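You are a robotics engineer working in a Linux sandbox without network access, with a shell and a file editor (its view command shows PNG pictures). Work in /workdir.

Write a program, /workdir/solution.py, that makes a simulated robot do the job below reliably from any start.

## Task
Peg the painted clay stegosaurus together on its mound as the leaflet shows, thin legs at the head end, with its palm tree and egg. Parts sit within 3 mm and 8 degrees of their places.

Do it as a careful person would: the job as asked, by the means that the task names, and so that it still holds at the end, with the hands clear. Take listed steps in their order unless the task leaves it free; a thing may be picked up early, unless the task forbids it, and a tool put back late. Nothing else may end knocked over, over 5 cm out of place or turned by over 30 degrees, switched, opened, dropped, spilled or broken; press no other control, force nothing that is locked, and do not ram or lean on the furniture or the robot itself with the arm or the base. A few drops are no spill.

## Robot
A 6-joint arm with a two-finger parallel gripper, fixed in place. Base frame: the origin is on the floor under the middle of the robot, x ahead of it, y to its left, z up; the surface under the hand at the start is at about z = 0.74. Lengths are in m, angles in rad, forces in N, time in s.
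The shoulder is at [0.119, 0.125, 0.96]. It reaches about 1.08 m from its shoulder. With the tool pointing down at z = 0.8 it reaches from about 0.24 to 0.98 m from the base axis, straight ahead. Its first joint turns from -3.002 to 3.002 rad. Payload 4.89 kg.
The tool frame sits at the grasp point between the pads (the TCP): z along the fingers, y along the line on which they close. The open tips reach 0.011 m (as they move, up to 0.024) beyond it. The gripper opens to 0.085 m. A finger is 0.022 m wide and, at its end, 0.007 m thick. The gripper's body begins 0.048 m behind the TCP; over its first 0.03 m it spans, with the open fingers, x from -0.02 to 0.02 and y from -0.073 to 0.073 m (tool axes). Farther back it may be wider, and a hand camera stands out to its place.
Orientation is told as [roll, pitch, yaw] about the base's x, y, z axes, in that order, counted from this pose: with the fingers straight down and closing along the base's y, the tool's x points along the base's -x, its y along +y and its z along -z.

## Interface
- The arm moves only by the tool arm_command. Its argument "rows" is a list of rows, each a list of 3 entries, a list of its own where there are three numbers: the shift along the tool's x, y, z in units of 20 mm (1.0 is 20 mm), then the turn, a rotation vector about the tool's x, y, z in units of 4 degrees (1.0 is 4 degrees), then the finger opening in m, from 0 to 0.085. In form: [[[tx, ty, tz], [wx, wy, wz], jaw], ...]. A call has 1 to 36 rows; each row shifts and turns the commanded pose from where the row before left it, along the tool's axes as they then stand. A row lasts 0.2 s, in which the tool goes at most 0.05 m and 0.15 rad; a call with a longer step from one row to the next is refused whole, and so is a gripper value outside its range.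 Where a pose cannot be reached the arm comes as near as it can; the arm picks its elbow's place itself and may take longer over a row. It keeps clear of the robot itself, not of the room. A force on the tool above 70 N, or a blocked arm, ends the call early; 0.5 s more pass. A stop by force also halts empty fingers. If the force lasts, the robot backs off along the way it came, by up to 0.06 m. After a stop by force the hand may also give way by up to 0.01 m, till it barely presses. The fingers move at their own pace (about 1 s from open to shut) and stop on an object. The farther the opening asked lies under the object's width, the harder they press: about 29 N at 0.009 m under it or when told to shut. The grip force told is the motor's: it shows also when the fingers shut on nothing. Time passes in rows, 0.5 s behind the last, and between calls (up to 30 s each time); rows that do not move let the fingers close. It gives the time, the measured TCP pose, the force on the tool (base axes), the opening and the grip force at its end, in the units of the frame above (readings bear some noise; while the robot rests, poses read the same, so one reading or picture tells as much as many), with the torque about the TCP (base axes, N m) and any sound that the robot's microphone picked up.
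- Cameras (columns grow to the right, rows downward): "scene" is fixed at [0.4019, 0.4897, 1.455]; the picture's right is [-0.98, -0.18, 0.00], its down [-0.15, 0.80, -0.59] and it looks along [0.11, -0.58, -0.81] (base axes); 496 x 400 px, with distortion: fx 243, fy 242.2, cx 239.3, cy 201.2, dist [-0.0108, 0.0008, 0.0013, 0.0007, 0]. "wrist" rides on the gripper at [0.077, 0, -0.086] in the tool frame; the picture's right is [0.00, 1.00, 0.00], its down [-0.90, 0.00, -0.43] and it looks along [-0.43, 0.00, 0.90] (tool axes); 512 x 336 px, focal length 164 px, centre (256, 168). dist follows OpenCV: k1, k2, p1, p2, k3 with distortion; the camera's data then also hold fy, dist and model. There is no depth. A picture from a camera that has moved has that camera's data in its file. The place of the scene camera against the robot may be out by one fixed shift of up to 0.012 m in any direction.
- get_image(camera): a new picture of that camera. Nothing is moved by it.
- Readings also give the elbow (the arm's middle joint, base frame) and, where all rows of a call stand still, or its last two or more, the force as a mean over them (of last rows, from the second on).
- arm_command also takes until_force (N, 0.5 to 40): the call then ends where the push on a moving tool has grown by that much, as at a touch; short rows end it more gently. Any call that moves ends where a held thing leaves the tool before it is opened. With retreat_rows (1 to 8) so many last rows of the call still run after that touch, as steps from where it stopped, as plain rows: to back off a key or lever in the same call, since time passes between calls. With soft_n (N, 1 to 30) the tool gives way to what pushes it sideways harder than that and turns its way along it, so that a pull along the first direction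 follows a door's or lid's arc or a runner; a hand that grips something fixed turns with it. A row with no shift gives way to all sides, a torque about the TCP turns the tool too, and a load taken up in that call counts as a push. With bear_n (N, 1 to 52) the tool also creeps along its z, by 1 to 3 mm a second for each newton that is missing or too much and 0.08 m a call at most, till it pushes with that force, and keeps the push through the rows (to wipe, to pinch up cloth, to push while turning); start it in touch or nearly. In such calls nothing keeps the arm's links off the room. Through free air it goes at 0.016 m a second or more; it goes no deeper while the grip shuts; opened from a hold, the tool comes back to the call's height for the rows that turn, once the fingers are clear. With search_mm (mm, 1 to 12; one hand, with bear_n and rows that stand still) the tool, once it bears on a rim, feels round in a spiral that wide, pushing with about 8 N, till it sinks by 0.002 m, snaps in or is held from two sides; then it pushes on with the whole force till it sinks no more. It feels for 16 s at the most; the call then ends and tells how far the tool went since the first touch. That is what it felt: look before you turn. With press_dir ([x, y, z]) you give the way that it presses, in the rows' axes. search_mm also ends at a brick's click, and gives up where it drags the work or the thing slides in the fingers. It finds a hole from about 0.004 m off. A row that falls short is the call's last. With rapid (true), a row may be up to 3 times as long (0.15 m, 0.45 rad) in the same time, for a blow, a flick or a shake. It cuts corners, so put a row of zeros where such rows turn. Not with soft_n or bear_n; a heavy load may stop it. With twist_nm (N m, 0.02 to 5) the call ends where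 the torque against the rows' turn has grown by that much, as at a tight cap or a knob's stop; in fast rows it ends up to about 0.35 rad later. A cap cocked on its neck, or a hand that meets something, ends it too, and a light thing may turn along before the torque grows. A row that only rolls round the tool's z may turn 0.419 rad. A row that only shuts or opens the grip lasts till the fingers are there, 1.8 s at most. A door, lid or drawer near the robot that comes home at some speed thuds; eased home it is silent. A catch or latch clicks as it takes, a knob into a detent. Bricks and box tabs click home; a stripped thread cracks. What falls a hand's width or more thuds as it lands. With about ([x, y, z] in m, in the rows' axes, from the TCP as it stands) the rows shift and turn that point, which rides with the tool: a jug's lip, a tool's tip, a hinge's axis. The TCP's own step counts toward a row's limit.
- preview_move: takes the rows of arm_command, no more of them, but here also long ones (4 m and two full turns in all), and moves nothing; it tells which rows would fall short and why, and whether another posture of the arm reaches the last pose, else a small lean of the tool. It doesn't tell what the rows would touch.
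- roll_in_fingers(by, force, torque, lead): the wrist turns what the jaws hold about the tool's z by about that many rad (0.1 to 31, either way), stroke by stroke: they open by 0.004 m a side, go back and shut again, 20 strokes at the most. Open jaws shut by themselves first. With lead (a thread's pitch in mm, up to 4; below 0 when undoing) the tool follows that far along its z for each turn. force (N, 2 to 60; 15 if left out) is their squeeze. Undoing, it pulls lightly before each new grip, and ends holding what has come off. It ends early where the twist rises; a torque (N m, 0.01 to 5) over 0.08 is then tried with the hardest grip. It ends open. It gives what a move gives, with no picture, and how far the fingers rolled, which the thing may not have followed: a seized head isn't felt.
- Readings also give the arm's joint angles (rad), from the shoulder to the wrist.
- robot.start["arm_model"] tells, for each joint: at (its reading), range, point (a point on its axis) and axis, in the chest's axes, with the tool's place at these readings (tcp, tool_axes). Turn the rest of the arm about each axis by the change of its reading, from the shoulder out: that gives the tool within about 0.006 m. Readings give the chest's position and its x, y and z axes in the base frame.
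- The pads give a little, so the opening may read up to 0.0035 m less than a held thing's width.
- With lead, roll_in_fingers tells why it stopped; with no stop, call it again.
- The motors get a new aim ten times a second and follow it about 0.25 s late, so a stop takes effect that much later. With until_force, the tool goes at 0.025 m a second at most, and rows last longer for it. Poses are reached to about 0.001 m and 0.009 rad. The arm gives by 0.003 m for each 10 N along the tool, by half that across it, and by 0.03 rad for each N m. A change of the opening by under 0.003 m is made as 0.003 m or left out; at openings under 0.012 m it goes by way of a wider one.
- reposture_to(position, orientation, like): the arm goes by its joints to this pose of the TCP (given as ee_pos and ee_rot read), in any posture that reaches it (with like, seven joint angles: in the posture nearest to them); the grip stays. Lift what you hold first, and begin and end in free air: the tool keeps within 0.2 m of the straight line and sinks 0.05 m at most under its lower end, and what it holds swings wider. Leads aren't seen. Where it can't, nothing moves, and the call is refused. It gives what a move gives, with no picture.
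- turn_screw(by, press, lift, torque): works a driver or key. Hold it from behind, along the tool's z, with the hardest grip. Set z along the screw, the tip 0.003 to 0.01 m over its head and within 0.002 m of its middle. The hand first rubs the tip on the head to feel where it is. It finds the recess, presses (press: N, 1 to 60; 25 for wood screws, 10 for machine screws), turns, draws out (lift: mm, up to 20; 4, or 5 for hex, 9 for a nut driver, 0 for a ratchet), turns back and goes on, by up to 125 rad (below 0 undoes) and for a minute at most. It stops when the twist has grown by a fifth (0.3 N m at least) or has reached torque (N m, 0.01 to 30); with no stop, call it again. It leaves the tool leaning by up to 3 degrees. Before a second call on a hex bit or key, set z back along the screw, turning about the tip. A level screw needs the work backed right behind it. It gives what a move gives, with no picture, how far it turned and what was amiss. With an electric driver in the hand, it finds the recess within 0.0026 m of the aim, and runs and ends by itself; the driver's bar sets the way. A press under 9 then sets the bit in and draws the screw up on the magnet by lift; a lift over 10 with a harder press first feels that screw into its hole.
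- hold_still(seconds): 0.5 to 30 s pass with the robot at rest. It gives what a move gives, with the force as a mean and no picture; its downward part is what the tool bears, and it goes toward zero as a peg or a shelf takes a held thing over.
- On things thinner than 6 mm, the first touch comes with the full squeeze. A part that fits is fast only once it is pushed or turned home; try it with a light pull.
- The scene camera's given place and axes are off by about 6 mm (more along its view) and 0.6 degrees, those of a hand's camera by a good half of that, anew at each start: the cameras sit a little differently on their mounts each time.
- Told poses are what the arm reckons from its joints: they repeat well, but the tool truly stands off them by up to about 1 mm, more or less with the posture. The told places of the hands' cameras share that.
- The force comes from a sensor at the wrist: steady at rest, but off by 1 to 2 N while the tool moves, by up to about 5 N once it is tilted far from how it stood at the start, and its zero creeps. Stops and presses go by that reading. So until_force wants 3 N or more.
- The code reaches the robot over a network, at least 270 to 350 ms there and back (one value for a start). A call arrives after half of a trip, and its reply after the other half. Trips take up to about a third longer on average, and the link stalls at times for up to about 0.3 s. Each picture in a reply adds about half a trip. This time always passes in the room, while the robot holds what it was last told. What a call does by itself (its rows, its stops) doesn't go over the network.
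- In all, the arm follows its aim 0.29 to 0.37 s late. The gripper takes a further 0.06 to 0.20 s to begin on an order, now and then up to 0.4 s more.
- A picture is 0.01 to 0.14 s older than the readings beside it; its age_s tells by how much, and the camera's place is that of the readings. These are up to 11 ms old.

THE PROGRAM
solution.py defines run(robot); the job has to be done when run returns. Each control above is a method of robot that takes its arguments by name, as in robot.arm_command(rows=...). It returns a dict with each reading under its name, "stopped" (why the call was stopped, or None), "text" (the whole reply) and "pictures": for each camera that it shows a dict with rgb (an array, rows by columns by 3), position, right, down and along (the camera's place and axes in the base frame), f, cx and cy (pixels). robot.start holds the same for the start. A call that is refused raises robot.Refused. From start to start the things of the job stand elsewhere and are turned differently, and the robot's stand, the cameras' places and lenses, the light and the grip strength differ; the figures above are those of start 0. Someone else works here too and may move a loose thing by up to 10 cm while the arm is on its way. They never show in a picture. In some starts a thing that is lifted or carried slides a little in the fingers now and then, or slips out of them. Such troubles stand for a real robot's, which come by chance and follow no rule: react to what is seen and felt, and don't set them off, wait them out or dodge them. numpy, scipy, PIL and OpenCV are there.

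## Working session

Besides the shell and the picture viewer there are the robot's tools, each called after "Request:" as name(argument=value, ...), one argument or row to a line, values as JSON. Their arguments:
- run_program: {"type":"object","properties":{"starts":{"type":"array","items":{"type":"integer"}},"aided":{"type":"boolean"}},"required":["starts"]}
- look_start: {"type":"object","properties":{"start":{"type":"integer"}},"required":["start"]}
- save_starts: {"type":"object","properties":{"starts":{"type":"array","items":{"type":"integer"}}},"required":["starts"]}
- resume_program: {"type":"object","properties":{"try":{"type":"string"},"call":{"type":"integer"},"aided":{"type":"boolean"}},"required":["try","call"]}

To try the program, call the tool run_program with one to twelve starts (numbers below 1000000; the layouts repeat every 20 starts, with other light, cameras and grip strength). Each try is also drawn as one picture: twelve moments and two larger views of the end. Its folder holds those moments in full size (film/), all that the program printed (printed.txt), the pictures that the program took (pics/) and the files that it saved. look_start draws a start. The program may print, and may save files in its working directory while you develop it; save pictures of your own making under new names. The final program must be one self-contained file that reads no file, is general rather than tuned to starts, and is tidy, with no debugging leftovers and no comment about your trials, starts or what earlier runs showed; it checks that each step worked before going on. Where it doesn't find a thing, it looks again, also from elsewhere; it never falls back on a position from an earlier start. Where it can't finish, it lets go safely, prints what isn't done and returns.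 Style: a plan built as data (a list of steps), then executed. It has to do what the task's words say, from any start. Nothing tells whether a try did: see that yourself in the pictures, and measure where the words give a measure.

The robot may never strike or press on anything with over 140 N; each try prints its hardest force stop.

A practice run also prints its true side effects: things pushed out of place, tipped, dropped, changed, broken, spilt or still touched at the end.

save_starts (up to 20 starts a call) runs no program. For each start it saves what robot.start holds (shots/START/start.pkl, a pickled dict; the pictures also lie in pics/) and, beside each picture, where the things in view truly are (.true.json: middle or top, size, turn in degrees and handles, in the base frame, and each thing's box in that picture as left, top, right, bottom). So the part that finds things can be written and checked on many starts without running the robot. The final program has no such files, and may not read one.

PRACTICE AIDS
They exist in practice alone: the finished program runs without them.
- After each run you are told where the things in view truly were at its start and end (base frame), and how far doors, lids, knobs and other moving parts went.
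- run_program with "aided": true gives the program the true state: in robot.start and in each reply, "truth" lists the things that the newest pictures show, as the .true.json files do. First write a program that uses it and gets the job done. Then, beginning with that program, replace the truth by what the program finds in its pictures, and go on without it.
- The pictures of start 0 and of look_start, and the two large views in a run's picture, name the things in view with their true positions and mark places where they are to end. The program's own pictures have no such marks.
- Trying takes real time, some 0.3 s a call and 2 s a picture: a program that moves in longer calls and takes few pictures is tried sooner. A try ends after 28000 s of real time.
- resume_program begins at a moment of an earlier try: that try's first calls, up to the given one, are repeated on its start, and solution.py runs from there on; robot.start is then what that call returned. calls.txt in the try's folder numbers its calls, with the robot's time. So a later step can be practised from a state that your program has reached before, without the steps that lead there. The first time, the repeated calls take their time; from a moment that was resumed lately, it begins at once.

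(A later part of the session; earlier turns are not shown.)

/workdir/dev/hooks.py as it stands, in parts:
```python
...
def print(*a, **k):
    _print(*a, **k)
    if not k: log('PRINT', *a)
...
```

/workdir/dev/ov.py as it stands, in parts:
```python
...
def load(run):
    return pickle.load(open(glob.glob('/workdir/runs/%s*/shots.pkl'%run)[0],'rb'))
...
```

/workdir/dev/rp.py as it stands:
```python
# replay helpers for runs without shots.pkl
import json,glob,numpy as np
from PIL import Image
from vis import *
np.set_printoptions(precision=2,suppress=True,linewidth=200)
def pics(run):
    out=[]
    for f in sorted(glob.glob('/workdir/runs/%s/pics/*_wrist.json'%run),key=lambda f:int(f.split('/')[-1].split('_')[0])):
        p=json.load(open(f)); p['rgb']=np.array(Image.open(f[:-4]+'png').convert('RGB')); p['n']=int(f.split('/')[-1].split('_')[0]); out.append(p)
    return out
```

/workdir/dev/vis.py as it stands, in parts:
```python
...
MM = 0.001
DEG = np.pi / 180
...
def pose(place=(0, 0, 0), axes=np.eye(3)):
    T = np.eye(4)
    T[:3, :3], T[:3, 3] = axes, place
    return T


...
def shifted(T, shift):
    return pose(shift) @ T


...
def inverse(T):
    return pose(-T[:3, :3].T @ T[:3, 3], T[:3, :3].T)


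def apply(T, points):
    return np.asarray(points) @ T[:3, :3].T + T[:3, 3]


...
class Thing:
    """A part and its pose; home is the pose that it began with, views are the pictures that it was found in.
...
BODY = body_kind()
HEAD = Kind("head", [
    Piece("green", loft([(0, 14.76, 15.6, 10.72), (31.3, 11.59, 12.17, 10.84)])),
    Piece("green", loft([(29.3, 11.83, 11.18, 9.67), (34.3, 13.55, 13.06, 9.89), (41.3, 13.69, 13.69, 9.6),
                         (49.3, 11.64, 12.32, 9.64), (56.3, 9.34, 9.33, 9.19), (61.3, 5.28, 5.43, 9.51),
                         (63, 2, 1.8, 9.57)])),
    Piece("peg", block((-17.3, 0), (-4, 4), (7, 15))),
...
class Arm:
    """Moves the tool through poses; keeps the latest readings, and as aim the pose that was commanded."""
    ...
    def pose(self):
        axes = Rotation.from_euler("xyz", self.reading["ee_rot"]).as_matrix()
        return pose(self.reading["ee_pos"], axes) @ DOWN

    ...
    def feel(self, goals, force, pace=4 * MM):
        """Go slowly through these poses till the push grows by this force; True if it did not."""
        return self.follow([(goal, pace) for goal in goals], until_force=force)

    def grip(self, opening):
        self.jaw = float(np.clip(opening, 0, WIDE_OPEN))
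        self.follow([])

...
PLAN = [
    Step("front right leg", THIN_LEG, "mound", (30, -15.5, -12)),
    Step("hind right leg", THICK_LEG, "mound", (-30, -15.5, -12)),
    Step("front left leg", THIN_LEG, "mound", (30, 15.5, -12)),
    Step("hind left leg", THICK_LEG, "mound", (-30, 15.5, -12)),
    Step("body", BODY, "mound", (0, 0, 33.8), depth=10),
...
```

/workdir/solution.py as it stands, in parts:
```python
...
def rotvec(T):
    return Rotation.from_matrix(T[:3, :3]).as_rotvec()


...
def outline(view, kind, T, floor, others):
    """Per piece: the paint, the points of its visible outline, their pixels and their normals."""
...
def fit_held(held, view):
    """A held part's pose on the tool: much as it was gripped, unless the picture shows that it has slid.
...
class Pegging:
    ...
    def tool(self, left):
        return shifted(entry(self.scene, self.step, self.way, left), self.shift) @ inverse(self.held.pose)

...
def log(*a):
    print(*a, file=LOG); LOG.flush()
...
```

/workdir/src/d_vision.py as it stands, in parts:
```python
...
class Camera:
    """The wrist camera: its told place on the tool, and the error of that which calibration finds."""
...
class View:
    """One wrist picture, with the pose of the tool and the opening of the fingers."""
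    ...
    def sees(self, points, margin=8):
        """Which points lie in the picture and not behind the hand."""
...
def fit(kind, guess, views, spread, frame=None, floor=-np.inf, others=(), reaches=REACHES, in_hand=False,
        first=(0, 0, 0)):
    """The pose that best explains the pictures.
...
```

```bash
cd /workdir/dev && grep get_image ../runs/025_start106/calls.txt | awk '{printf "%d=%s(%s) ", NR,$1,$2}' | cut -c1-900; echo; sed -n 84,116p ../runs/025_start106/calls.txt | awk '{printf "%s:%s:%s ", $1,$2,substr($4,1,3)}'; cat > t36.py <<'E'
import pickle
from rp import *
P=pics('025_start106')
mount=pickle.load(open('/workdir/runs/034_start106/shots.pkl','rb'))
S=mount[-1]; cam=Camera(S['cam'][0]); cam.error=S['cam'][1]; cam.tint=S['cam'][2]
body0=S['scene']['placed']['body'][1]
step=PLAN[5]
for i in [37,47,48,51,52,55,56,59]+list(range(60,101)):
    v=View(P[i],cam,.085 if i>=98 else .034)
    B=Thing(BODY,body0); H=Thing(HEAD,body0@step.seat@step.sag)
    if v.sees(apply(H.pose,HEAD.points)).mean()<.3: continue
    rb=fit(BODY,body0,[v],BODY.play,frame=body0,others=[H])
    seat=rb.pose@step.seat@step.sag
    out=[]
    for o in (0,6):
        r=fit(HEAD,seat,[v],(3.2,.7,.7,2,2,2),frame=seat,others=[Thing(BODY,rb.pose)],first=-step.way*o*MM)
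        out.append((round(float((inverse(seat)@r.pose)[0,3]*1e3),1),round(r.support,2),r.seen,round(r.misfit,2)))
    print(i,P[i]['n'],'body',np.round(rb.pose[:3,3]*1e3,1),'%.2f'%rb.support,'head out',out, np.round(apply(r.pose,HEAD.middle)*1e3,1))
E
python t36.py
```

```text
1=2(3.1) 2=4(8.5) 3=6(11.2) 4=8(13.9) 5=10(16.6) 6=12(19.4) 7=14(29.6) 8=16(33.0) 9=18(38.1) 10=20(41.4) 11=22(46.7) 12=24(49.9) 13=26(61.0) 14=28(65.9) 15=31(72.1) 16=39(85.1) 17=41(89.1) 18=43(94.1) 19=46(100.2) 20=53(111.8) 21=55(115.9) 22=57(120.9) 23=60(127.4) 24=67(139.3) 25=69(143.1) 26=71(148.0) 27=74(155.1) 28=81(166.8) 29=83(171.6) 30=85(177.1) 31=88(183.9) 32=95(196.4) 33=97(205.1) 34=99(209.3) 35=102(216.7) 36=107(225.0) 37=114(236.3) 38=116(244.3) 39=118(248.2) 40=120(251.9) 41=122(255.8) 42=124(261.7) 43=126(265.4) 44=128(269.2) 45=130(284.8) 46=132(289.0) 47=136(299.6) 48=146(315.6) 49=148(319.7) 50=150(323.2) 51=154(332.7) 52=162(346.0) 53=164(351.4) 54=166(355.4) 55=169(363.6) 56=178(377.1) 57=180(382.2) 58=182(386.4) 59=185(394.2) 60=193(407.4) 61=195(411.4) 62=197(415.3) 63=199(422.8) 64=201(426.8) 65=205(436.8) 66=214(450.8) 67=216(454.8) 68=218(458.7) 69=220(466.3) 7

84:176.7:arm 85:177.1:get 86:179.2:arm 87:183.6:arm 88:183.9:get 89:186.0:arm 90:188.2:arm 91:189.7:arm 92:191.7:arm 93:193.7:arm 94:196.1:arm 95:196.4:get 96:204.7:arm 97:205.1:get 98:208.9:arm 99:209.3:get 100:211.4:arm 101:216.4:arm 102:216.7:get 103:218.3:arm 104:220.5:arm 105:222.5:arm 106:224.7:arm 107:225.0:get 108:226.7:arm 109:228.4:arm 110:230.4:arm 111:232.1:arm 112:234.0:arm 113:235.9:arm 114:236.3:get 115:243.9:arm 116:244.3:get 37 141 body [738.7 119.8 805.8] 0.96 head out [(1.6, np.float64(0.93), 87, np.float64(0.22)), (1.6, np.float64(0.94), 87, np.float64(0.22))] [739.6 217.6 819.8]
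51 187 body [738.  121.  805.8] 0.56 head out [(1.8, np.float64(0.96), 111, np.float64(0.46)), (1.8, np.float64(0.96), 111, np.float64(0.46))] [739.3 219.1 820.1]
52 195 body [738.2 121.  805.8] 0.71 head out [(1.5, np.float64(0.94), 112, np.float64(0.48)), (1.5, np.float64(0.95), 112, np.float64(0.47))] [739.4 218.9 819.9]
55 203 body [738.4 121.  805.8] 0.57 head out [(1.5, np.float64(0.94), 122, np.float64(0.49)), (1.5, np.float64(0.93), 122, np.float64(0.51))] [739.4 218.9 819.9]
56 213 body [738.1 121.  805.8] 0.66 head out [(1.5, np.float64(0.93), 119, np.float64(0.52)), (1.5, np.float64(0.93), 119, np.float64(0.52))] [739.  218.8 820. ]
59 221 body [738.3 121.1 805.8] 0.55 head out [(2.4, np.float64(0.93), 123, np.float64(0.43)), (2.4, np.float64(0.93), 124, np.float64(0.4))] [739.1 220.1 818.8]
60 229 body [738.3 120.8 805.8] 0.59 head out [(2.4, np.float64(0.95), 128, np.float64(0.4)), (2.4, np.float64(0.95), 128, np.float64(0.4))] [739.1 219.9 818.7]
61 231 body [737.9 120.5 805.9] 0.65 head out [(1.9, np.float64(0.97), 152, np.float64(0.26)), (1.9, np.float64(0.98), 152, np.float64(0.26))] [739.1 218.8 820.5]
62 234 body [737.7 120.7 805.9] 0.78 head out [(0.3, np.float64(0.98), 50, np.float64(0.18)), (0.4, np.float64(0.98), 50, np.float64(0.17))] [738.8 217.2 820.9]
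65 242 body [738.3 120.6 805.8] 0.58 head out [(0.4, np.float64(0.97), 67, np.float64(0.11)), (0.6, np.float64(1.0), 64, np.float64(0.09))] [739.3 217.5 820.1]
66 252 body [738.2 120.9 805.8] 0.60 head out [(1.6, np.float64(1.0), 72, np.float64(0.12)), (1.8, np.float64(1.0), 72, np.float64(0.15))] [739.1 218.9 819.6]
67 254 body [737.6 120.8 805.9] 0.56 head out [(1.3, np.float64(0.99), 108, np.float64(0.15)), (1.3, np.float64(0.99), 108, np.float64(0.14))] [738.8 218.6 820.8]
68 256 body [737.7 120.6 805.9] 0.67 head out [(0.3, np.float64(0.95), 44, np.float64(0.15)), (0.3, np.float64(0.93), 44, np.float64(0.19))] [738.6 217.1 821. ]
83 314 body [737.7 119.4 805.9] 0.52 head out [(-0.7, np.float64(1.0), 13, np.float64(0.11)), (-0.8, np.float64(1.0), 13, np.float64(0.12))] [737.8 214.8 820.9]
93 352 body [737.3 119.7 805.9] 0.57 head out [(-0.2, np.float64(1.0), 19, np.float64(0.03)), (0.0, np.float64(1.0), 19, np.float64(0.03))] [737.8 215.8 820.8]
96 359 body [737.5 120.1 805.9] 0.63 head out [(1.0, np.float64(0.68), 75, np.float64(0.77)), (0.9, np.float64(0.68), 75, np.float64(0.77))] [738.2 217.1 820.7]
97 366 body [737.7 120.  805.8] 0.64 head out [(1.3, np.float64(0.71), 73, np.float64(0.69)), (1.2, np.float64(0.71), 73, np.float64(0.69))] [738.3 217.4 820.6]
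98 368 body [737.5 119.9 805.9] 0.71 head out [(-0.2, np.float64(0.89), 36, np.float64(0.31)), (-0.3, np.float64(0.83), 36, np.float64(0.35))] [737.8 215.8 820.8]
99 371 body [737.3 120.4 805.9] 0.63 head out [(0.6, np.float64(0.97), 95, np.float64(0.21)), (0.7, np.float64(0.96), 95, np.float64(0.21))] [737.4 217.4 821.2]
100 373 body [737.4 120.6 805.9] 0.66 head out [(1.2, np.float64(0.98), 130, np.float64(0.39)), (1.2, np.float64(0.98), 130, np.float64(0.39))] [737.2 217.9 821.4]
```

```bash
cd /workdir && cp solution.py dev/cur_dev.py && cat dev/vis.py > solution.py && cat >> solution.py <<'E'

def run(robot):
    np.set_printoptions(precision=2, suppress=True)
    arm = Arm.__new__(Arm); arm.robot, arm.reading = robot, robot.start
    arm.aim, arm.jaw = arm.pose, 0.016
    def tell(tag):
        tr = robot.get_image(camera='wrist')['truth']
        c = {t['name']: t for t in tr}
        print(tag, arm.pose[:3, 3] * 1e3, np.array(arm.reading['ee_rot']) / DEG, arm.force, arm.reading['wrist_torque'], arm.width, arm.reading['stopped'],
              [(n.split()[-1], c[n]['centre'], c[n]['yaw'], c[n]['tilt']) for n in c if 'head' in n or 'body' in n or 'mound' in n])
    tell('start')
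    for k in range(7):
        arm.feel([shifted(arm.aim, -Y * 1.08 * MM)], 8, 2 * MM)
        tell(k)
    arm.grip(0.034); tell('open')
E
```

```text
(no output)
```

Request:
resume_program(
  try="025_start106",
  call=111,
  aided=true,
)

```text
start 106: the program ran to its end; ended at 249 s after 17 calls; force stops 0; side effects: none; picture: runs/035_start106/film.png
truly, at the start (base frame, m): thin green leg middle [0.578, 0.225, 0.782], turned -90.0 degrees; thin green leg middle [0.578, 0.125, 0.782], turned -90.0 degrees; thick green leg middle [0.578, 0.075, 0.782], turned -90.0 degrees; thick green leg middle [0.578, 0.175, 0.782], turned -90.0 degrees; green dinosaur body middle [0.773, 0.365, 0.78], turned -90.0 degrees; green dinosaur head middle [0.588, 0.378, 0.765], turned -90.0 degrees; green dinosaur tail middle [0.678, 0.363, 0.764], turned -90.0 degrees; yellow back plate middle [0.583, -0.065, 0.771], turned -90.0 degrees; orange back plate middle [0.583, -0.185, 0.774], turned -90.0 degrees; red back plate middle [0.643, -0.065, 0.778], turned -90.0 degrees; orange back plate middle [0.583, -0.125, 0.774], turned -90.0 degrees; yellow back plate middle [0.643, -0.125, 0.771], turned -90.0 degrees; cream tail spike middle [0.643, -0.185, 0.774], turned -90.0 degrees; cream tail spike middle [0.578, -0.005, 0.774], turned -90.0 degrees; brown palm trunk middle [0.728, -0.065, 0.814], turned -90.0 degrees; green palm crown middle [0.793, -0.13, 0.765], turned -90.0 degrees
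truly, at the end (base frame, m): thin green leg middle [0.723, 0.149, 0.788], turned -96.0 degrees; thick green leg middle [0.723, 0.089, 0.788], turned -90.0 degrees; green dinosaur body middle [0.739, 0.118, 0.834], turned -90.0 degrees; green dinosaur head middle [0.739, 0.215, 0.821], turned -90.0 degrees; green dinosaur tail middle [0.678, 0.362, 0.764], turned -90.0 degrees; yellow back plate middle [0.583, -0.065, 0.771], turned -90.0 degrees; orange back plate middle [0.583, -0.185, 0.774], turned -90.0 degrees; red back plate middle [0.643, -0.065, 0.778], turned -90.0 degrees; orange back plate middle [0.583, -0.125, 0.774], turned -90.0 degrees; yellow back plate middle [0.643, -0.125, 0.771], turned -90.0 degrees; brown palm trunk middle [0.728, -0.065, 0.814], turned -90.0 degrees; green palm crown middle [0.793, -0.13, 0.765], turned -90.0 degrees; blue clay egg middle [0.728, -0.185, 0.772], turned -90.0 degrees; brown clay mound middle [0.738, 0.119, 0.762], turned -90.0 degrees; figure parts board middle [0.688, 0.12, 0.753], turned -90.0 degrees; dinosaur leaflet middle [0.998, 0.225, 0.873], turned -95.0 degrees
start [739.7 221.8 837.9] [-0.17  0.57 90.13] [-0.1  4.9  2.1] [-0.12, -0.07, -0.01] 0.0255 None [('body', [0.739, 0.115, 0.836], -90.0, 1), ('head', [0.74, 0.218, 0.824], -91.0, 3), ('mound', [0.738, 0.12, 0.762], -90.0, 0)]
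0 [740.4 220.8 838. ] [-0.17  0.57 90.01] [-0.2  5.4  1.9] [-0.18, -0.07, -0.03] 0.0255 None [('body', [0.74, 0.114, 0.836], -90.0, 1), ('head', [0.74, 0.217, 0.824], -91.0, 3), ('mound', [0.738, 0.12, 0.762], -90.0, 0)]
1 [740.1 219.6 837.8] [-0.29  0.57 90.13] [-0.3  5.2  1.8] [-0.13, -0.1, 0.01] 0.0255 None [('body', [0.74, 0.114, 0.836], -90.0, 1), ('head', [0.74, 0.215, 0.824], -91.0, 3), ('mound', [0.738, 0.12, 0.762], -90.0, 0)]
2 [740.3 218.8 837.8] [-0.17  0.57 90.01] [-0.4  5.2  1.7] [-0.19, -0.09, 0.0] 0.0255 None [('body', [0.74, 0.114, 0.836], -90.0, 1), ('head', [0.74, 0.215, 0.824], -91.0, 3), ('mound', [0.738, 0.12, 0.762], -90.0, 0)]
3 [740.3 217.3 837.7] [-0.17  0.69 90.01] [0.1 4.1 1.8] [-0.14, 0.01, -0.02] 0.0255 None [('body', [0.74, 0.114, 0.836], -90.0, 1), ('head', [0.74, 0.213, 0.824], -91.0, 3), ('mound', [0.738, 0.12, 0.762], -90.0, 0)]
4 [740.5 216.  837.6] [-0.17  0.69 90.01] [-0.2  4.6  1.8] [-0.15, -0.04, -0.01] 0.0255 None [('body', [0.74, 0.114, 0.836], -90.0, 1), ('head', [0.74, 0.212, 0.824], -91.0, 2), ('mound', [0.738, 0.12, 0.762], -90.0, 0)]
5 [740.5 214.1 837.2] [-0.23  0.8  90.18] [ 0.4  2.8 -0.3] [-0.07, -0.04, 0.05] 0.0255 None [('body', [0.739, 0.115, 0.836], -90.0, 0), ('head', [0.74, 0.21, 0.824], -91.0, 2), ('mound', [0.738, 0.12, 0.762], -90.0, 0)]
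6 [740.6 213.6 837.5] [-0.23  0.8  90.13] [0.  4.8 0.3] [-0.14, -0.02, 0.01] 0.0255 None [('body', [0.739, 0.114, 0.836], -90.0, 0), ('head', [0.74, 0.209, 0.824], -91.0, 2), ('mound', [0.738, 0.12, 0.762], -90.0, 0)]
open [740.4 214.1 837.3] [-0.17  0.74 90.13] [0.2 0.3 0.1] [-0.05, 0.03, -0.01] 0.0346 None [('body', [0.739, 0.118, 0.834], -90.0, 0), ('head', [0.739, 0.215, 0.821], -90.0, 2), ('mound', [0.738, 0.119, 0.762], -90.0, 0)]
```

```bash
cd /workdir && cp dev/cur_dev.py solution.py; cd dev; cat > t37.py <<'E'
import pickle
from rp import *
P=pics('025_start106')
SH=pickle.load(open('/workdir/runs/034_start106/shots.pkl','rb'))
S=SH[-1]; cam=Camera(S['cam'][0]); cam.error=S['cam'][1]; cam.tint=S['cam'][2]
body0=SH[34]['scene']['placed']['body'][1]
head0=[T for n,T in SH[33]['scene']['loose'] if n=='head'][0]
v34=View(P[34],cam,.041); print('tool at grip',v34.tool[:3,3]*1e3)
home=inverse(v34.tool)@head0; home[1,3]-=apply(home,HEAD.grip_point)[1]
ims=[]
for i in (35,36):
    v=View(P[i],cam,.0255); h=Thing(HEAD,home,standing=True)
    T=fit_held(h,v); v.held=[Thing(HEAD,v.tool@T)]
    print(i,'tool',v.tool[:3,3]*1e3,'grip pt',apply(T,HEAD.grip_point)*1e3-apply(home,HEAD.grip_point)*1e3,'rot',rotvec(T@inverse(home))/DEG,'tip',(apply(T,PLAN[5].tip)-apply(home,PLAN[5].tip))*1e3)
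    rb=fit(BODY,body0,[v],BODY.play,frame=body0); print('  body',rb.pose[:3,3]*1e3,rotvec(rb.pose)/DEG,rb[1:])
    im=cv2.resize(P[i]['rgb'],None,fx=4,fy=4,interpolation=cv2.INTER_CUBIC)
    for TT,c in ((home,(255,0,0)),(T,(0,0,255))):
        for paint,spots,uv,n in outline(v,HEAD,v.tool@TT,-9,[]):
            for q in uv: cv2.circle(im,(int(q[0]*4+2),int(q[1]*4+2)),1,c,-1)
    ims.append(im[400:1200,650:1400])
Image.fromarray(np.hstack(ims)).save('x.png')
E
python t37.py
```

```text
tool at grip [588.77 381.9  779.63]
35 tool [739.12 240.74 837.53] grip pt [-0.33  0.42 -0.06] rot [ 0.07 -0.58  0.63] tip [-0.33  0.91  0.38]
  body [738.15 120.31 805.6 ] [ 0.44  0.2  89.05] (np.float64(0.8813559322033898), 118, np.float64(0.38695736018342025))
36 tool [740.69 240.37 837.07] grip pt [-0.29  0.41 -0.06] rot [ 0.06 -0.59  0.63] tip [-0.29  0.89  0.39]
  body [738.07 120.91 805.63] [ 0.42  0.21 88.98] (np.float64(0.975609756097561), 123, np.float64(0.3180120200570593))
```

View /workdir/dev/x.png

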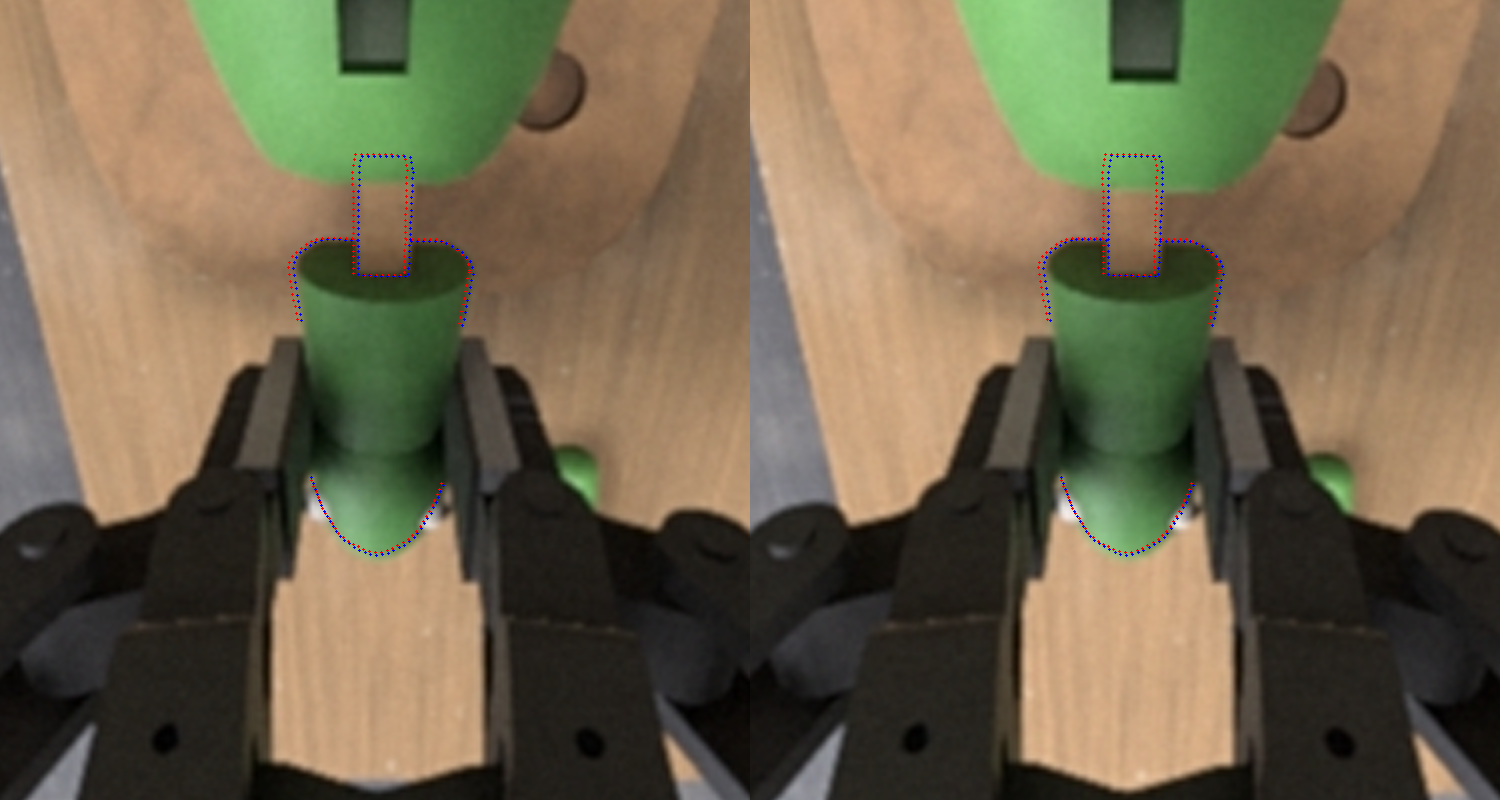

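```bash
cd /workdir; cat dev/vis.py > solution.py && cat >> solution.py <<'E'

def run(robot):
    np.set_printoptions(precision=2, suppress=True)
    r = robot.start
    c = {t['name']: t for t in robot.get_image(camera='wrist')['truth']}
    print(np.array(r['ee_pos']) * 1e3, np.array(r['ee_rot']) / DEG, r['ft_force'], r['wrist_torque'], r['grip_width'], r['stopped'],
          [(n.split()[-1], c[n]['centre'], c[n]['yaw'], c[n]['tilt']) for n in c if 'head' in n or 'body' in n or 'mound' in n])
E
cat dev/att.py | head -40
```

```text
import glob,re,sys,collections
R=collections.defaultdict(list)
for f in sorted(glob.glob('/workdir/runs/0[12]*/log.txt')):
    run=int(f.split('/')[-2][:3])
    if run<int(sys.argv[1]): continue
    step=None;n=0
    for l in open(f):
        if l.startswith('====='): step=l[6:].split(' cpu')[0].strip(); n=0; drop=False
        elif 'DROPPED' in l or '>> SE' in l: drop=True
        elif 'peg/back_out' in l: n+=1
        elif 'peg/let_go' in l and not drop: R[step].append(n); n=0
for k,v in R.items(): print('%-20s'%k,len(v),sorted(collections.Counter(v).items()))
```

Request:
resume_program(
  try="025_start106",
  call=104,
  aided=true,
)

```text
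start 106: the program ran to its end; ended at 221 s after 1 calls; force stops 0; side effects: st head is still touched; picture: runs/036_start106/film.png
truly, at the start (base frame, m): thin green leg middle [0.578, 0.225, 0.782], turned -90.0 degrees; thin green leg middle [0.578, 0.125, 0.782], turned -90.0 degrees; thick green leg middle [0.578, 0.075, 0.782], turned -90.0 degrees; thick green leg middle [0.578, 0.175, 0.782], turned -90.0 degrees; green dinosaur body middle [0.773, 0.365, 0.78], turned -90.0 degrees; green dinosaur head middle [0.588, 0.378, 0.765], turned -90.0 degrees; green dinosaur tail middle [0.678, 0.363, 0.764], turned -90.0 degrees; yellow back plate middle [0.583, -0.065, 0.771], turned -90.0 degrees; orange back plate middle [0.583, -0.185, 0.774], turned -90.0 degrees; red back plate middle [0.643, -0.065, 0.778], turned -90.0 degrees; orange back plate middle [0.583, -0.125, 0.774], turned -90.0 degrees; yellow back plate middle [0.643, -0.125, 0.771], turned -90.0 degrees; cream tail spike middle [0.643, -0.185, 0.774], turned -90.0 degrees; cream tail spike middle [0.578, -0.005, 0.774], turned -90.0 degrees; brown palm trunk middle [0.728, -0.065, 0.814], turned -90.0 degrees; green palm crown middle [0.793, -0.13, 0.765], turned -90.0 degrees
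truly, at the end (base frame, m): thin green leg middle [0.723, 0.15, 0.788], turned -90.0 degrees; thick green leg middle [0.723, 0.09, 0.788], turned -90.0 degrees; green dinosaur body middle [0.739, 0.12, 0.834], turned -91.0 degrees; green dinosaur head middle [0.74, 0.227, 0.823], turned -91.0 degrees; green dinosaur tail middle [0.678, 0.363, 0.764], turned -90.0 degrees; yellow back plate middle [0.583, -0.065, 0.771], turned -90.0 degrees; orange back plate middle [0.583, -0.185, 0.774], turned -90.0 degrees; red back plate middle [0.643, -0.065, 0.778], turned -90.0 degrees; orange back plate middle [0.583, -0.125, 0.774], turned -90.0 degrees; yellow back plate middle [0.643, -0.125, 0.771], turned -90.0 degrees; brown palm trunk middle [0.728, -0.065, 0.814], turned -90.0 degrees; green palm crown middle [0.793, -0.13, 0.765], turned -90.0 degrees; blue clay egg middle [0.728, -0.185, 0.772], turned -90.0 degrees; brown clay mound middle [0.738, 0.12, 0.762], turned -90.0 degrees; figure parts board middle [0.688, 0.12, 0.753], turned -90.0 degrees; dinosaur leaflet middle [0.998, 0.225, 0.873], turned -95.0 degrees
[740.4 231.3 837. ] [-0.11  0.52 90.01] [-0.4, 0.2, -0.8] [-0.05, -0.01, -0.01] 0.0255 None [('body', [0.739, 0.12, 0.834], -91.0, 0), ('head', [0.74, 0.227, 0.823], -91.0, 3), ('mound', [0.738, 0.12, 0.762], -90.0, 0)]
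```

Request:
resume_program(
  try="025_start106",
  call=109,
  aided=true,
)

```text
start 106: the program ran to its end; ended at 229 s after 1 calls; force stops 0; side effects: st head is still touched; picture: runs/037_start106/film.png
truly, at the start (base frame, m): thin green leg middle [0.578, 0.225, 0.782], turned -90.0 degrees; thin green leg middle [0.578, 0.125, 0.782], turned -90.0 degrees; thick green leg middle [0.578, 0.075, 0.782], turned -90.0 degrees; thick green leg middle [0.578, 0.175, 0.782], turned -90.0 degrees; green dinosaur body middle [0.773, 0.365, 0.78], turned -90.0 degrees; green dinosaur head middle [0.588, 0.378, 0.765], turned -90.0 degrees; green dinosaur tail middle [0.678, 0.363, 0.764], turned -90.0 degrees; yellow back plate middle [0.583, -0.065, 0.771], turned -90.0 degrees; orange back plate middle [0.583, -0.185, 0.774], turned -90.0 degrees; red back plate middle [0.643, -0.065, 0.778], turned -90.0 degrees; orange back plate middle [0.583, -0.125, 0.774], turned -90.0 degrees; yellow back plate middle [0.643, -0.125, 0.771], turned -90.0 degrees; cream tail spike middle [0.643, -0.185, 0.774], turned -90.0 degrees; cream tail spike middle [0.578, -0.005, 0.774], turned -90.0 degrees; brown palm trunk middle [0.728, -0.065, 0.814], turned -90.0 degrees; green palm crown middle [0.793, -0.13, 0.765], turned -90.0 degrees
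truly, at the end (base frame, m): thin green leg middle [0.723, 0.15, 0.788], turned -91.0 degrees; thick green leg middle [0.723, 0.09, 0.788], turned -90.0 degrees; green dinosaur body middle [0.739, 0.121, 0.834], turned -90.0 degrees; green dinosaur head middle [0.74, 0.229, 0.823], turned -91.0 degrees; green dinosaur tail middle [0.678, 0.363, 0.764], turned -90.0 degrees; yellow back plate middle [0.583, -0.065, 0.771], turned -90.0 degrees; orange back plate middle [0.583, -0.185, 0.774], turned -90.0 degrees; red back plate middle [0.643, -0.065, 0.778], turned -90.0 degrees; orange back plate middle [0.583, -0.125, 0.774], turned -90.0 degrees; yellow back plate middle [0.643, -0.125, 0.771], turned -90.0 degrees; brown palm trunk middle [0.728, -0.065, 0.814], turned -90.0 degrees; green palm crown middle [0.793, -0.13, 0.765], turned -90.0 degrees; blue clay egg middle [0.728, -0.185, 0.772], turned -90.0 degrees; brown clay mound middle [0.738, 0.12, 0.762], turned -90.0 degrees; figure parts board middle [0.688, 0.12, 0.753], turned -90.0 degrees; dinosaur leaflet middle [0.998, 0.225, 0.873], turned -95.0 degrees
[740.3 233.3 836.8] [-0.11  0.57 90.01] [0.5, -0.2, 0.5] [-0.12, 0.05, 0.01] 0.0255 None [('body', [0.739, 0.121, 0.834], -90.0, 0), ('head', [0.74, 0.229, 0.823], -91.0, 3), ('mound', [0.738, 0.12, 0.762], -90.0, 0)]
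```

```bash
cd /workdir && cp dev/cur_dev.py solution.py; cd dev; cat > t38.py <<'E'
import glob,re,sys,pickle,numpy as np
for step in ('head','tail'):
  print('=====',step)
  for f in sorted(glob.glob('/workdir/runs/0[123]*/log.txt')):
    run=f.split('/')[-2]
    if int(run[:3]) not in (11,12,13,15,23,24,34): continue
    L=open(f).read()
    m=re.search(r'===== %s cpu.*?(?======)'%step,L,re.S)
    if not m: continue
    T=m.group(0)
    last=T[T.rfind('SIGHT'):]
    sight=last.split('\n')[0]
    tilt=re.search(r'tilt (\d+) \(([\d.]+)\)',sight)
    rows=re.findall(r'advance/feel \[\s*([\d.]+)\s+([-\d.]+)\s+([\d.]+)\s*\].*?F \[([^\]]*)\] w [\d.]+ (\S*)',last.split('let_go')[0])
    F=[(float(r[1]),float(r[3].split()[1]),r[4][:1]) for r in rows][-4:]
    off=re.findall(r'OFF %s (\d) (\S+)'%step,L)
    try:
        S=pickle.load(open(f[:-7]+'shots.pkl','rb'))
    except Exception: continue
    d=[]
    for s in S[::-1]:
        c={t['name'].split()[-1]:t for t in (s['truth'] or [])}
        if step in c and 'body' in c and c[step]['centre'][2]>.81: d.append(round(abs(c[step]['centre'][1]-c['body']['centre'][1])*1e3))
    print(run[:3],run[9:],'tries',T.count('SIGHT'),'tilt',tilt and tilt.groups(),' '.join('%.0f:%.1f%s'%x for x in F),'OFF',[o[1] for o in off],'true',d[0] if d else None, '%.1f'%np.mean(d[:12]) if d else '')
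E
python t38.py | cut -c1-150
```

```text
===== head
011 2 tries 1 tilt ('0', '0.5') 239:0.4 231:0.5 220:0.6 215:4.2 OFF [] true 96 96.0
011 4 tries 1 tilt ('0', '0.2') 240:-0.3 230:-0.5 220:-0.2 215:2.9 OFF [] true 96 96.0
011 5 tries 1 tilt ('0', '0.4') 240:-0.5 231:0.1 220:0.2 214:3.3 OFF [] true 97 97.0
011 6 tries 1 tilt ('0', '0.4') 240:0.0 231:0.6 220:0.4 217:2.8S OFF [] true 96 96.0
011 7 tries 1 tilt ('0', '0.2') 237:-0.4 230:0.1 220:0.1 214:3.5 OFF [] true 96 96.0
011 8 tries 1 tilt ('0', '0.6') 239:0.1 232:0.8 221:0.8 216:4.1 OFF [] true 96 96.0
011 9 tries 1 tilt ('0', '0.1') 238:-0.1 232:0.8 221:0.9 216:3.4 OFF [] true 97 97.0
012 10 tries 1 tilt ('0', '0.1') 222:0.0 219:-1.0 218:0.6 216:2.7 OFF [] true 96 96.0
012 11 tries 1 tilt ('0', '0.4') 230:0.1 221:0.4 218:1.9 216:2.9 OFF [] true 95 95.0
012 12 tries 1 tilt ('0', '0.3') 225:1.1 221:0.8 220:2.7 219:4.4 OFF [] true 96 95.8
012 13 tries 1 tilt ('0', '0.2') 232:0.2 223:0.1 219:-0.3 218:2.3 OFF [] true 96 96.0
012 14 tries 1 tilt ('0', '0.2') 232:0.9 222:0.9 220:1.7 218:3.6 OFF [] true 96 96.0
012 15 tries 1 tilt ('0', '0.3') 224:0.2 220:0.9 219:1.3 218:3.5 OFF [] true 96 96.0
012 16 tries 1 tilt ('0', '0.6') 231:0.6 222:0.9 218:1.2 218:3.3 OFF [] true 96 98.8
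012 17 tries 1 tilt ('0', '0.2') 223:0.7 220:0.4 218:0.8 218:3.7 OFF [] true 96 96.0
012 18 tries 1 tilt ('0', '0.3') 224:-0.2 220:0.0 220:1.0 219:3.1 OFF [] true 96 96.0
012 19 tries 2 tilt ('0', '0.2') 231:0.0 222:0.6 219:1.7 218:3.6 OFF [] true 96 101.0
012 21 tries 1 tilt ('0', '0.5') 232:0.2 223:0.3 219:1.2 219:4.0 OFF [] true 96 96.0
012 41 tries 1 tilt ('0', '0.5') 232:1.0 222:0.9 219:0.5 218:3.7 OFF [] true 96 96.0
013 23 tries 1 tilt ('0', '0.4') 230:0.0 221:1.0 218:1.0 216:2.4 OFF ['-0.4'] true 96 96.0
013 24 tries 1 tilt ('3', '2.0') 231:0.2 223:-0.4 220:-0.4 218:2.2 OFF ['-0.7'] true 96 96.0
013 25 tries 1 tilt ('0', '0.3') 232:1.9 223:1.3 219:1.0 218:3.1 OFF ['-0.6'] true 96 96.0
013 26 tries 1 tilt ('0', '0.4') 230:0.2 221:0.3 218:1.1 216:2.4 OFF ['-1.3'] true 96 96.0
013 27 tries 1 tilt ('0', '0.3') 231:1.0 222:-0.2 219:0.9 218:3.2 OFF ['-0.7'] true 95 95.9
013 28 tries 1 tilt ('0', '0.1') 232:0.6 223:0.2 219:0.2 218:2.4 OFF ['-0.8'] true 95 95.0
013 29 tries 1 tilt ('0', '0.2') 231:0.4 222:0.4 219:0.7 218:2.8 OFF ['-0.9'] true 96 96.0
013 30 tries 1 tilt ('0', '0.2') 230:-0.6 220:-0.6 217:-0.3 216:2.1 OFF ['-0.7'] true 95 95.1
013 31 tries 1 tilt ('0', '0.4') 229:0.2 220:-0.7 216:0.1 215:3.2 OFF ['-0.6'] true 96 96.0
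013 32 tries 1 tilt ('0', '0.4') 240:0.3 232:0.5 222:0.4 219:2.5 OFF ['-1.1'] true 96 95.4
013 33 tries 1 tilt ('0', '0.3') 231:0.1 222:-0.1 218:1.1 218:3.1 OFF ['-0.8'] true 96 95.8
013 34 tries 1 tilt ('0', '0.4') 223:0.5 219:0.1 218:1.1 217:3.6 OFF ['-0.4'] true 96 96.0
015 35 tries 1 tilt ('1', '0.4') 223:0.2 220:-0.3 219:1.8 218:3.3 OFF ['-0.2'] true 96 95.8
015 36 tries 1 tilt ('4', '3.1') 232:1.1 222:1.3 219:1.7 218:3.3 OFF ['-0.7', '-1.0'] true 96 96.0
015 37 tries 1 tilt ('1', '0.8') 223:0.8 220:-0.1 218:1.4 217:3.1 OFF ['-0.7', '-0.9'] true 96 96.0
023 42 tries 1 tilt ('0', '0.2') 222:1.4 217:1.4 216:2.0 215:3.6 OFF ['-1.0', '-1.1'] true 96 96.0
023 43 tries 1 tilt ('1', '0.9') 230:0.9 222:-0.1 218:0.9 217:3.5 OFF ['-0.3', '-0.8'] true 95 95.0
023 44 tries 1 tilt ('0', '0.4') 238:-0.1 231:1.2 222:0.2 218:1.9 OFF ['-0.9', '-0.9'] true 96 96.0
023 45 tries 1 tilt ('0', '0.4') 231:0.6 221:0.6 218:0.9 217:3.5 OFF ['-0.5', '-1.0'] true 96 96.0
023 46 tries 2 tilt ('0', '0.8') 231:0.2 222:0.1 219:0.5 218:3.3 OFF ['-0.7', '-1.2'] true 95 95.0
023 47 tries 1 tilt ('1', '0.4') 231:0.1 222:-0.6 218:0.7 217:2.1 OFF ['-0.8', '-0.7'] true 96 96.0
023 48 tries 1 tilt ('0', '0.3') 222:0.7 219:0.3 218:1.9 217:4.7 OFF ['-0.8', '-0.8'] true 96 95.4
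023 49 tries 1 tilt ('0', '0.3') 231:1.4 222:0.6 219:1.6 218:3.7 OFF ['-0.4', '-1.0'] true 95 95.0
023 50 tries 1 tilt ('0', '0.3') 222:0.7 219:1.2 218:2.1 217:4.1 OFF ['-0.1', '-0.9'] true 96 96.0
023 51 tries 1 tilt ('0', '0.4') 223:0.3 219:0.4 218:2.1 216:2.6 OFF ['-1.0', '-0.7'] true 96 96.0
023 52 tries 1 tilt ('3', '0.7') 223:0.5 219:-0.1 219:0.1 218:2.3 OFF ['-0.6', '-0.7'] true 95 95.0
023 53 tries 1 tilt ('0', '0.4') 232:0.6 223:0.6 219:1.1 218:3.6 OFF ['-0.7', '-1.0'] true 96 96.0
024 1 tries 5 tilt ('1', '0.7') 232:0.6 222:0.3 220:0.5 218:2.7 OFF ['-1.0', '-1.0'] true 96 96.0
024 2 tries 1 tilt ('0', '0.5') 230:0.3 222:0.7 219:0.2 217:2.6 OFF ['-0.8', '-0.8'] true 96 96.0
024 3 tries 1 tilt ('1', '0.5') 238:0.6 230:1.1 220:0.7 218:2.8 OFF ['-1.1', '-0.8'] true 96 96.0
024 4 tries 1 tilt ('1', '0.6') 231:-0.1 222:0.3 219:1.5 218:3.1 OFF ['-0.6', '-1.1'] true 96 96.0
034 102 tries 2 tilt ('3', '0.8') 230:0.0 221:0.7 218:1.7 217:2.8 OFF ['-0.5', '-0.7'] true 96 96.0
034 106 tries 1 tilt ('0', '0.3') 232:-0.1 223:0.2 220:0.3 218:2.1 OFF ['-0.5', '-0.8'] true 95 95.0
034 110 tries 1 tilt ('0', '0.1') 224:0.4 221:0.0 220:0.2 218:2.4 OFF ['-0.4', '-0.6'] true 96 96.0
034 229 tries 1 tilt ('0', '0.3') 231:0.6 223:0.8 218:1.7 218:3.7 OFF ['-0.7', '-0.8'] true 96 96.0
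034 257 tries 1 tilt ('0', '0.2') 230:0.4 221:0.4 218:0.8 217:3.0 OFF ['-0.8', '-0.9'] true 96 96.0
034 267 tries 1 tilt ('0', '0.3') 232:0.6 222:0.4 220:0.3 219:2.6 OFF ['-1.0', '-0.4'] true 96 96.0
034 282 tries 1 tilt ('0', '0.3') 232:-0.2 222:-0.6 220:-0.5 218:1.7 OFF ['-0.7', '-0.7'] true 96 96.0
034 298 tries 1 tilt ('0', '0.8') 231:0.3 221:-0.5 218:0.0 217:2.7 OFF ['-0.9', '-1.0'] true 96 96.0
034 339 tries 2 tilt ('1', '0.8') 224:0.7 221:1.0 220:2.1 218:4.1 OFF ['-1.3', '-1.0'] true 95 95.0
034 345 tries 2 tilt ('2', '0.3') 240:0.1 231:0.2 222:0.5 218:2.1 OFF ['-1.0', '-1.4'] true 96 96.0
===== tail
011 2 tries 1 tilt ('0', '0.7') -1:0.0 5:0.0 16:-0.1 21:-3.6 OFF [] true 110 110.0
011 4 tries 1 tilt ('0', '0.6') -2:-0.9 4:-0.4 15:-0.6 20:-4.2 OFF [] true 110 110.0
011 5 tries 1 tilt ('1', '0.6') -3:-1.1 3:-0.7 15:-1.4 19:-4.0 OFF [] true 110 110.0
011 6 tries 1 tilt ('1', '0.8') -0:-0.3 5:0.3 17:0.4 21:-3.6 OFF [] true 110 110.0
011 7 tries 1 tilt ('0', '0.3') -3:-1.0 4:-0.5 15:-0.5 20:-3.7 OFF [] true 110 110.0
011 8 tries 1 tilt ('1', '0.2') -3:0.5 5:0.7 15:0.2 20:-2.1 OFF [] true 110 110.0
011 9 tries 1 tilt ('1', '0.3') -2:-0.5 6:-0.1 16:-0.5 21:-3.9 OFF [] true 110 110.0
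012 10 tries 1 tilt ('1', '0.7') -0:-1.0 6:-1.2 15:-1.4 19:-3.7 OFF [] true 110 110.0
012 11 tries 1 tilt ('1', '0.4') 6:-0.3 15:-0.7 18:-0.3 19:-3.6 OFF [] true 110 110.0
012 12 tries 1 tilt ('1', '0.2') 17:0.2 20:-1.5 22:-1.4 23:-3.7 OFF [] true 110 110.0
012 13 tries 1 tilt ('0', '0.5') 15:-0.6 18:-1.2 20:-1.9 20:-3.2 OFF [] true 110 110.0
012 14 tries 1 tilt ('0', '0.5') 6:0.8 16:-0.4 20:-0.8 21:-1.7 OFF [] true 110 110.0
012 15 tries 1 tilt ('1', '0.6') 2:-0.2 8:-0.1 18:0.0 20:-3.1 OFF [] true 110 110.0
012 17 tries 1 tilt ('0', '0.4') 6:0.2 16:0.0 19:-0.1 20:-2.6 OFF [] true 110 110.0
012 18 tries 1 tilt ('0', '0.1') 7:-0.5 17:-1.0 20:-0.4 21:-3.2 OFF [] true 110 110.0
012 21 tries 1 tilt ('1', '0.5') 15:-0.7 19:0.3 20:-0.9 22:-3.3 OFF [] true 110 110.0
012 41 tries 1 tilt ('1', '0.4') 14:0.0 17:-0.3 19:-1.5 20:-3.2 OFF [] true 110 110.0
013 23 tries 1 tilt ('0', '0.5') 1:-1.4 9:-0.5 18:-0.4 21:-3.3 OFF ['0.1'] true 110 110.0
013 24 tries 1 tilt ('0', '0.2') 15:-0.5 18:-0.7 20:-2.1 21:-3.1 OFF ['-0.2'] true 110 110.0
013 25 tries 1 tilt ('0', '0.4') 14:0.5 18:0.0 20:-1.0 21:-2.5 OFF ['-0.1'] true 110 110.0
013 26 tries 1 tilt ('0', '0.4') 12:-0.4 16:-0.8 16:-1.7 18:-2.5 OFF ['-0.2'] true 110 110.0
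013 27 tries 1 tilt ('0', '0.3') 4:0.5 14:-0.5 17:0.0 19:-2.4 OFF ['-0.2'] true 110 110.0
013 28 tries 1 tilt ('0', '0.1') 14:-0.8 18:-1.6 19:-1.3 20:-3.1 OFF ['-0.1'] true 110 110.0
013 29 tries 1 tilt ('0', '0.3') 6:0.1 16:-0.4 19:-1.5 20:-2.7 OFF ['-0.2'] true 110 110.0
013 30 tries 2 tilt ('1', '0.7') 14:-1.6 18:-0.9 19:-1.4 20:-3.4 OFF ['-0.1'] true 110 110.0
013 31 tries 1 tilt ('0', '0.1') 13:-0.5 16:-0.3 17:-0.1 19:-3.2 OFF ['0.1'] true 110 110.0
013 32 tries 1 tilt ('0', '0.2') 14:0.5 18:0.1 18:-0.8 20:-3.0 OFF ['-0.4'] true 110 110.0
013 33 tries 1 tilt ('0', '0.5') 14:0.0 18:0.0 19:-0.6 20:-2.4 OFF ['0.1'] true 110 110.0
013 34 tries 1 tilt ('0', '0.2') 15:-0.3 19:-0.4 20:-1.6 21:-2.6 OFF ['-0.0'] true 110 110.0
015 36 tries 1 tilt ('0', '0.5') 6:0.2 16:0.8 19:-0.2 20:-2.2 OFF ['-0.3', '0.2'] true 110 110.0
015 37 tries 1 tilt ('0', '0.0') 6:0.4 15:-0.4 19:-1.0 20:-2.7 OFF ['0.0', '-0.0'] true 110 110.0
023 42 tries 1 tilt ('0', '0.1') -2:0.5 6:0.5 15:0.0 18:-2.0 OFF ['-0.0', '-0.4'] true 110 110.0
023 43 tries 2 tilt ('0', '0.5') 6:-0.8 15:-1.2 19:-2.3 20:-4.0 OFF ['0.3', '0.3'] true 111 111.0
023 44 tries 1 tilt ('0', '0.3') 13:0.6 17:-0.2 18:-0.5 19:-1.8 OFF ['-0.1', '-0.2'] true 110 110.0
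023 45 tries 1 tilt ('0', '0.5') 14:-0.6 18:-0.6 18:-1.2 20:-3.5 OFF ['-0.1', '0.1'] true 110 110.0
023 46 tries 1 tilt ('3', '3.5') 7:-0.4 16:-1.2 20:-1.8 21:-2.9 OFF ['-0.1', '-0.4'] true 110 110.0
023 47 tries 2 tilt ('1', '0.7') 5:-0.1 15:-0.7 18:-0.5 19:-3.1 OFF ['-0.5', '0.6'] true 110 110.0
023 48 tries 1 tilt ('0', '0.5') 14:0.9 18:-0.7 19:-0.8 20:-2.4 OFF ['-0.3', '-0.3'] true 110 110.0
023 49 tries 1 tilt ('0', '0.3') 6:0.7 15:0.8 18:-0.5 20:-1.7 OFF ['0.0', '-0.4'] true 110 110.0
023 50 tries 1 tilt ('0', '0.2') 6:-0.2 15:-0.1 19:-0.7 20:-2.2 OFF ['0.3', '0.4'] true 111 111.0
023 51 tries 1 tilt ('0', '0.2') 8:-0.6 17:-0.5 20:-1.4 22:-2.8 OFF ['0.1', '-0.1'] true 110 110.0
023 52 tries 1 tilt ('0', '0.5') 7:-1.2 17:-1.2 20:-1.8 22:-3.9 OFF ['-0.1', '-0.1'] true 110 110.0
023 53 tries 1 tilt ('0', '0.7') 15:-0.1 18:-0.8 20:-0.8 20:-3.0 OFF ['0.1', '0.0'] true 110 110.0
024 1 tries 1 tilt ('1', '0.2') 15:0.0 18:-0.5 19:-1.4 20:-2.9 OFF ['-0.2', '-0.1'] true 110 110.0
024 2 tries 5 tilt ('0', '0.4') 14:0.0 18:-0.7 19:-1.4 20:-3.2 OFF ['0.1', '0.6'] true 110 110.0
024 3 tries 1 tilt ('0', '0.3') 14:0.9 17:0.0 18:-0.6 19:-1.8 OFF ['-0.2', '0.5'] true 110 110.0
024 4 tries 1 tilt ('0', '0.4') 6:-0.1 15:0.0 19:-0.6 20:-3.0 OFF ['-0.1', '1.2'] true 111 111.0
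034 102 tries 1 tilt ('0', '0.3') -2:-0.4 7:-0.3 16:-0.8 19:-2.8 OFF ['-0.1', '1.1'] true 111 111.0
034 106 tries 2 tilt ('1', '0.6') 7:-0.3 15:-0.9 19:0.2 20:-2.3 OFF ['0.1', '-0.2'] true 111 111.0
034 110 tries 1 tilt ('0', '0.2') -1:-0.4 8:-0.6 17:-0.9 20:-3.2 OFF ['-0.4', '1.0'] true 111 111.0
034 229 tries 1 tilt ('0', '0.4') -0:0.1 6:0.4 15:-0.2 18:-1.7 OFF ['0.0', '-0.0'] true 110 110.0
034 257 tries 1 tilt ('0', '0.2') 13:-0.3 17:-1.3 18:-1.4 19:-2.5 OFF ['-0.2', '0.4'] true 110 110.0
034 267 tries 1 tilt ('1', '0.5') 16:-0.3 19:-0.6 21:-0.5 22:-2.2 OFF ['-0.1', '1.3'] true 111 111.0
034 282 tries 1 tilt ('0', '0.4') 6:-0.9 15:-1.3 18:-1.8 20:-3.8 OFF ['-0.2', '0.1'] true 110 110.0
034 298 tries 1 tilt ('1', '0.5') 13:-1.2 17:-0.6 18:-1.8 20:-3.0 OFF ['0.2', '0.9'] true 111 111.0
034 339 tries 1 tilt ('0', '0.4') 15:-0.5 19:-0.9 20:-1.2 21:-3.0 OFF ['-0.2', '1.5'] true 112 112.0
034 345 tries 1 tilt ('0', '0.1') 15:0.1 18:-1.2 20:-1.0 21:-3.3 OFF ['0.1', '-0.3'] true 110 110.0
```

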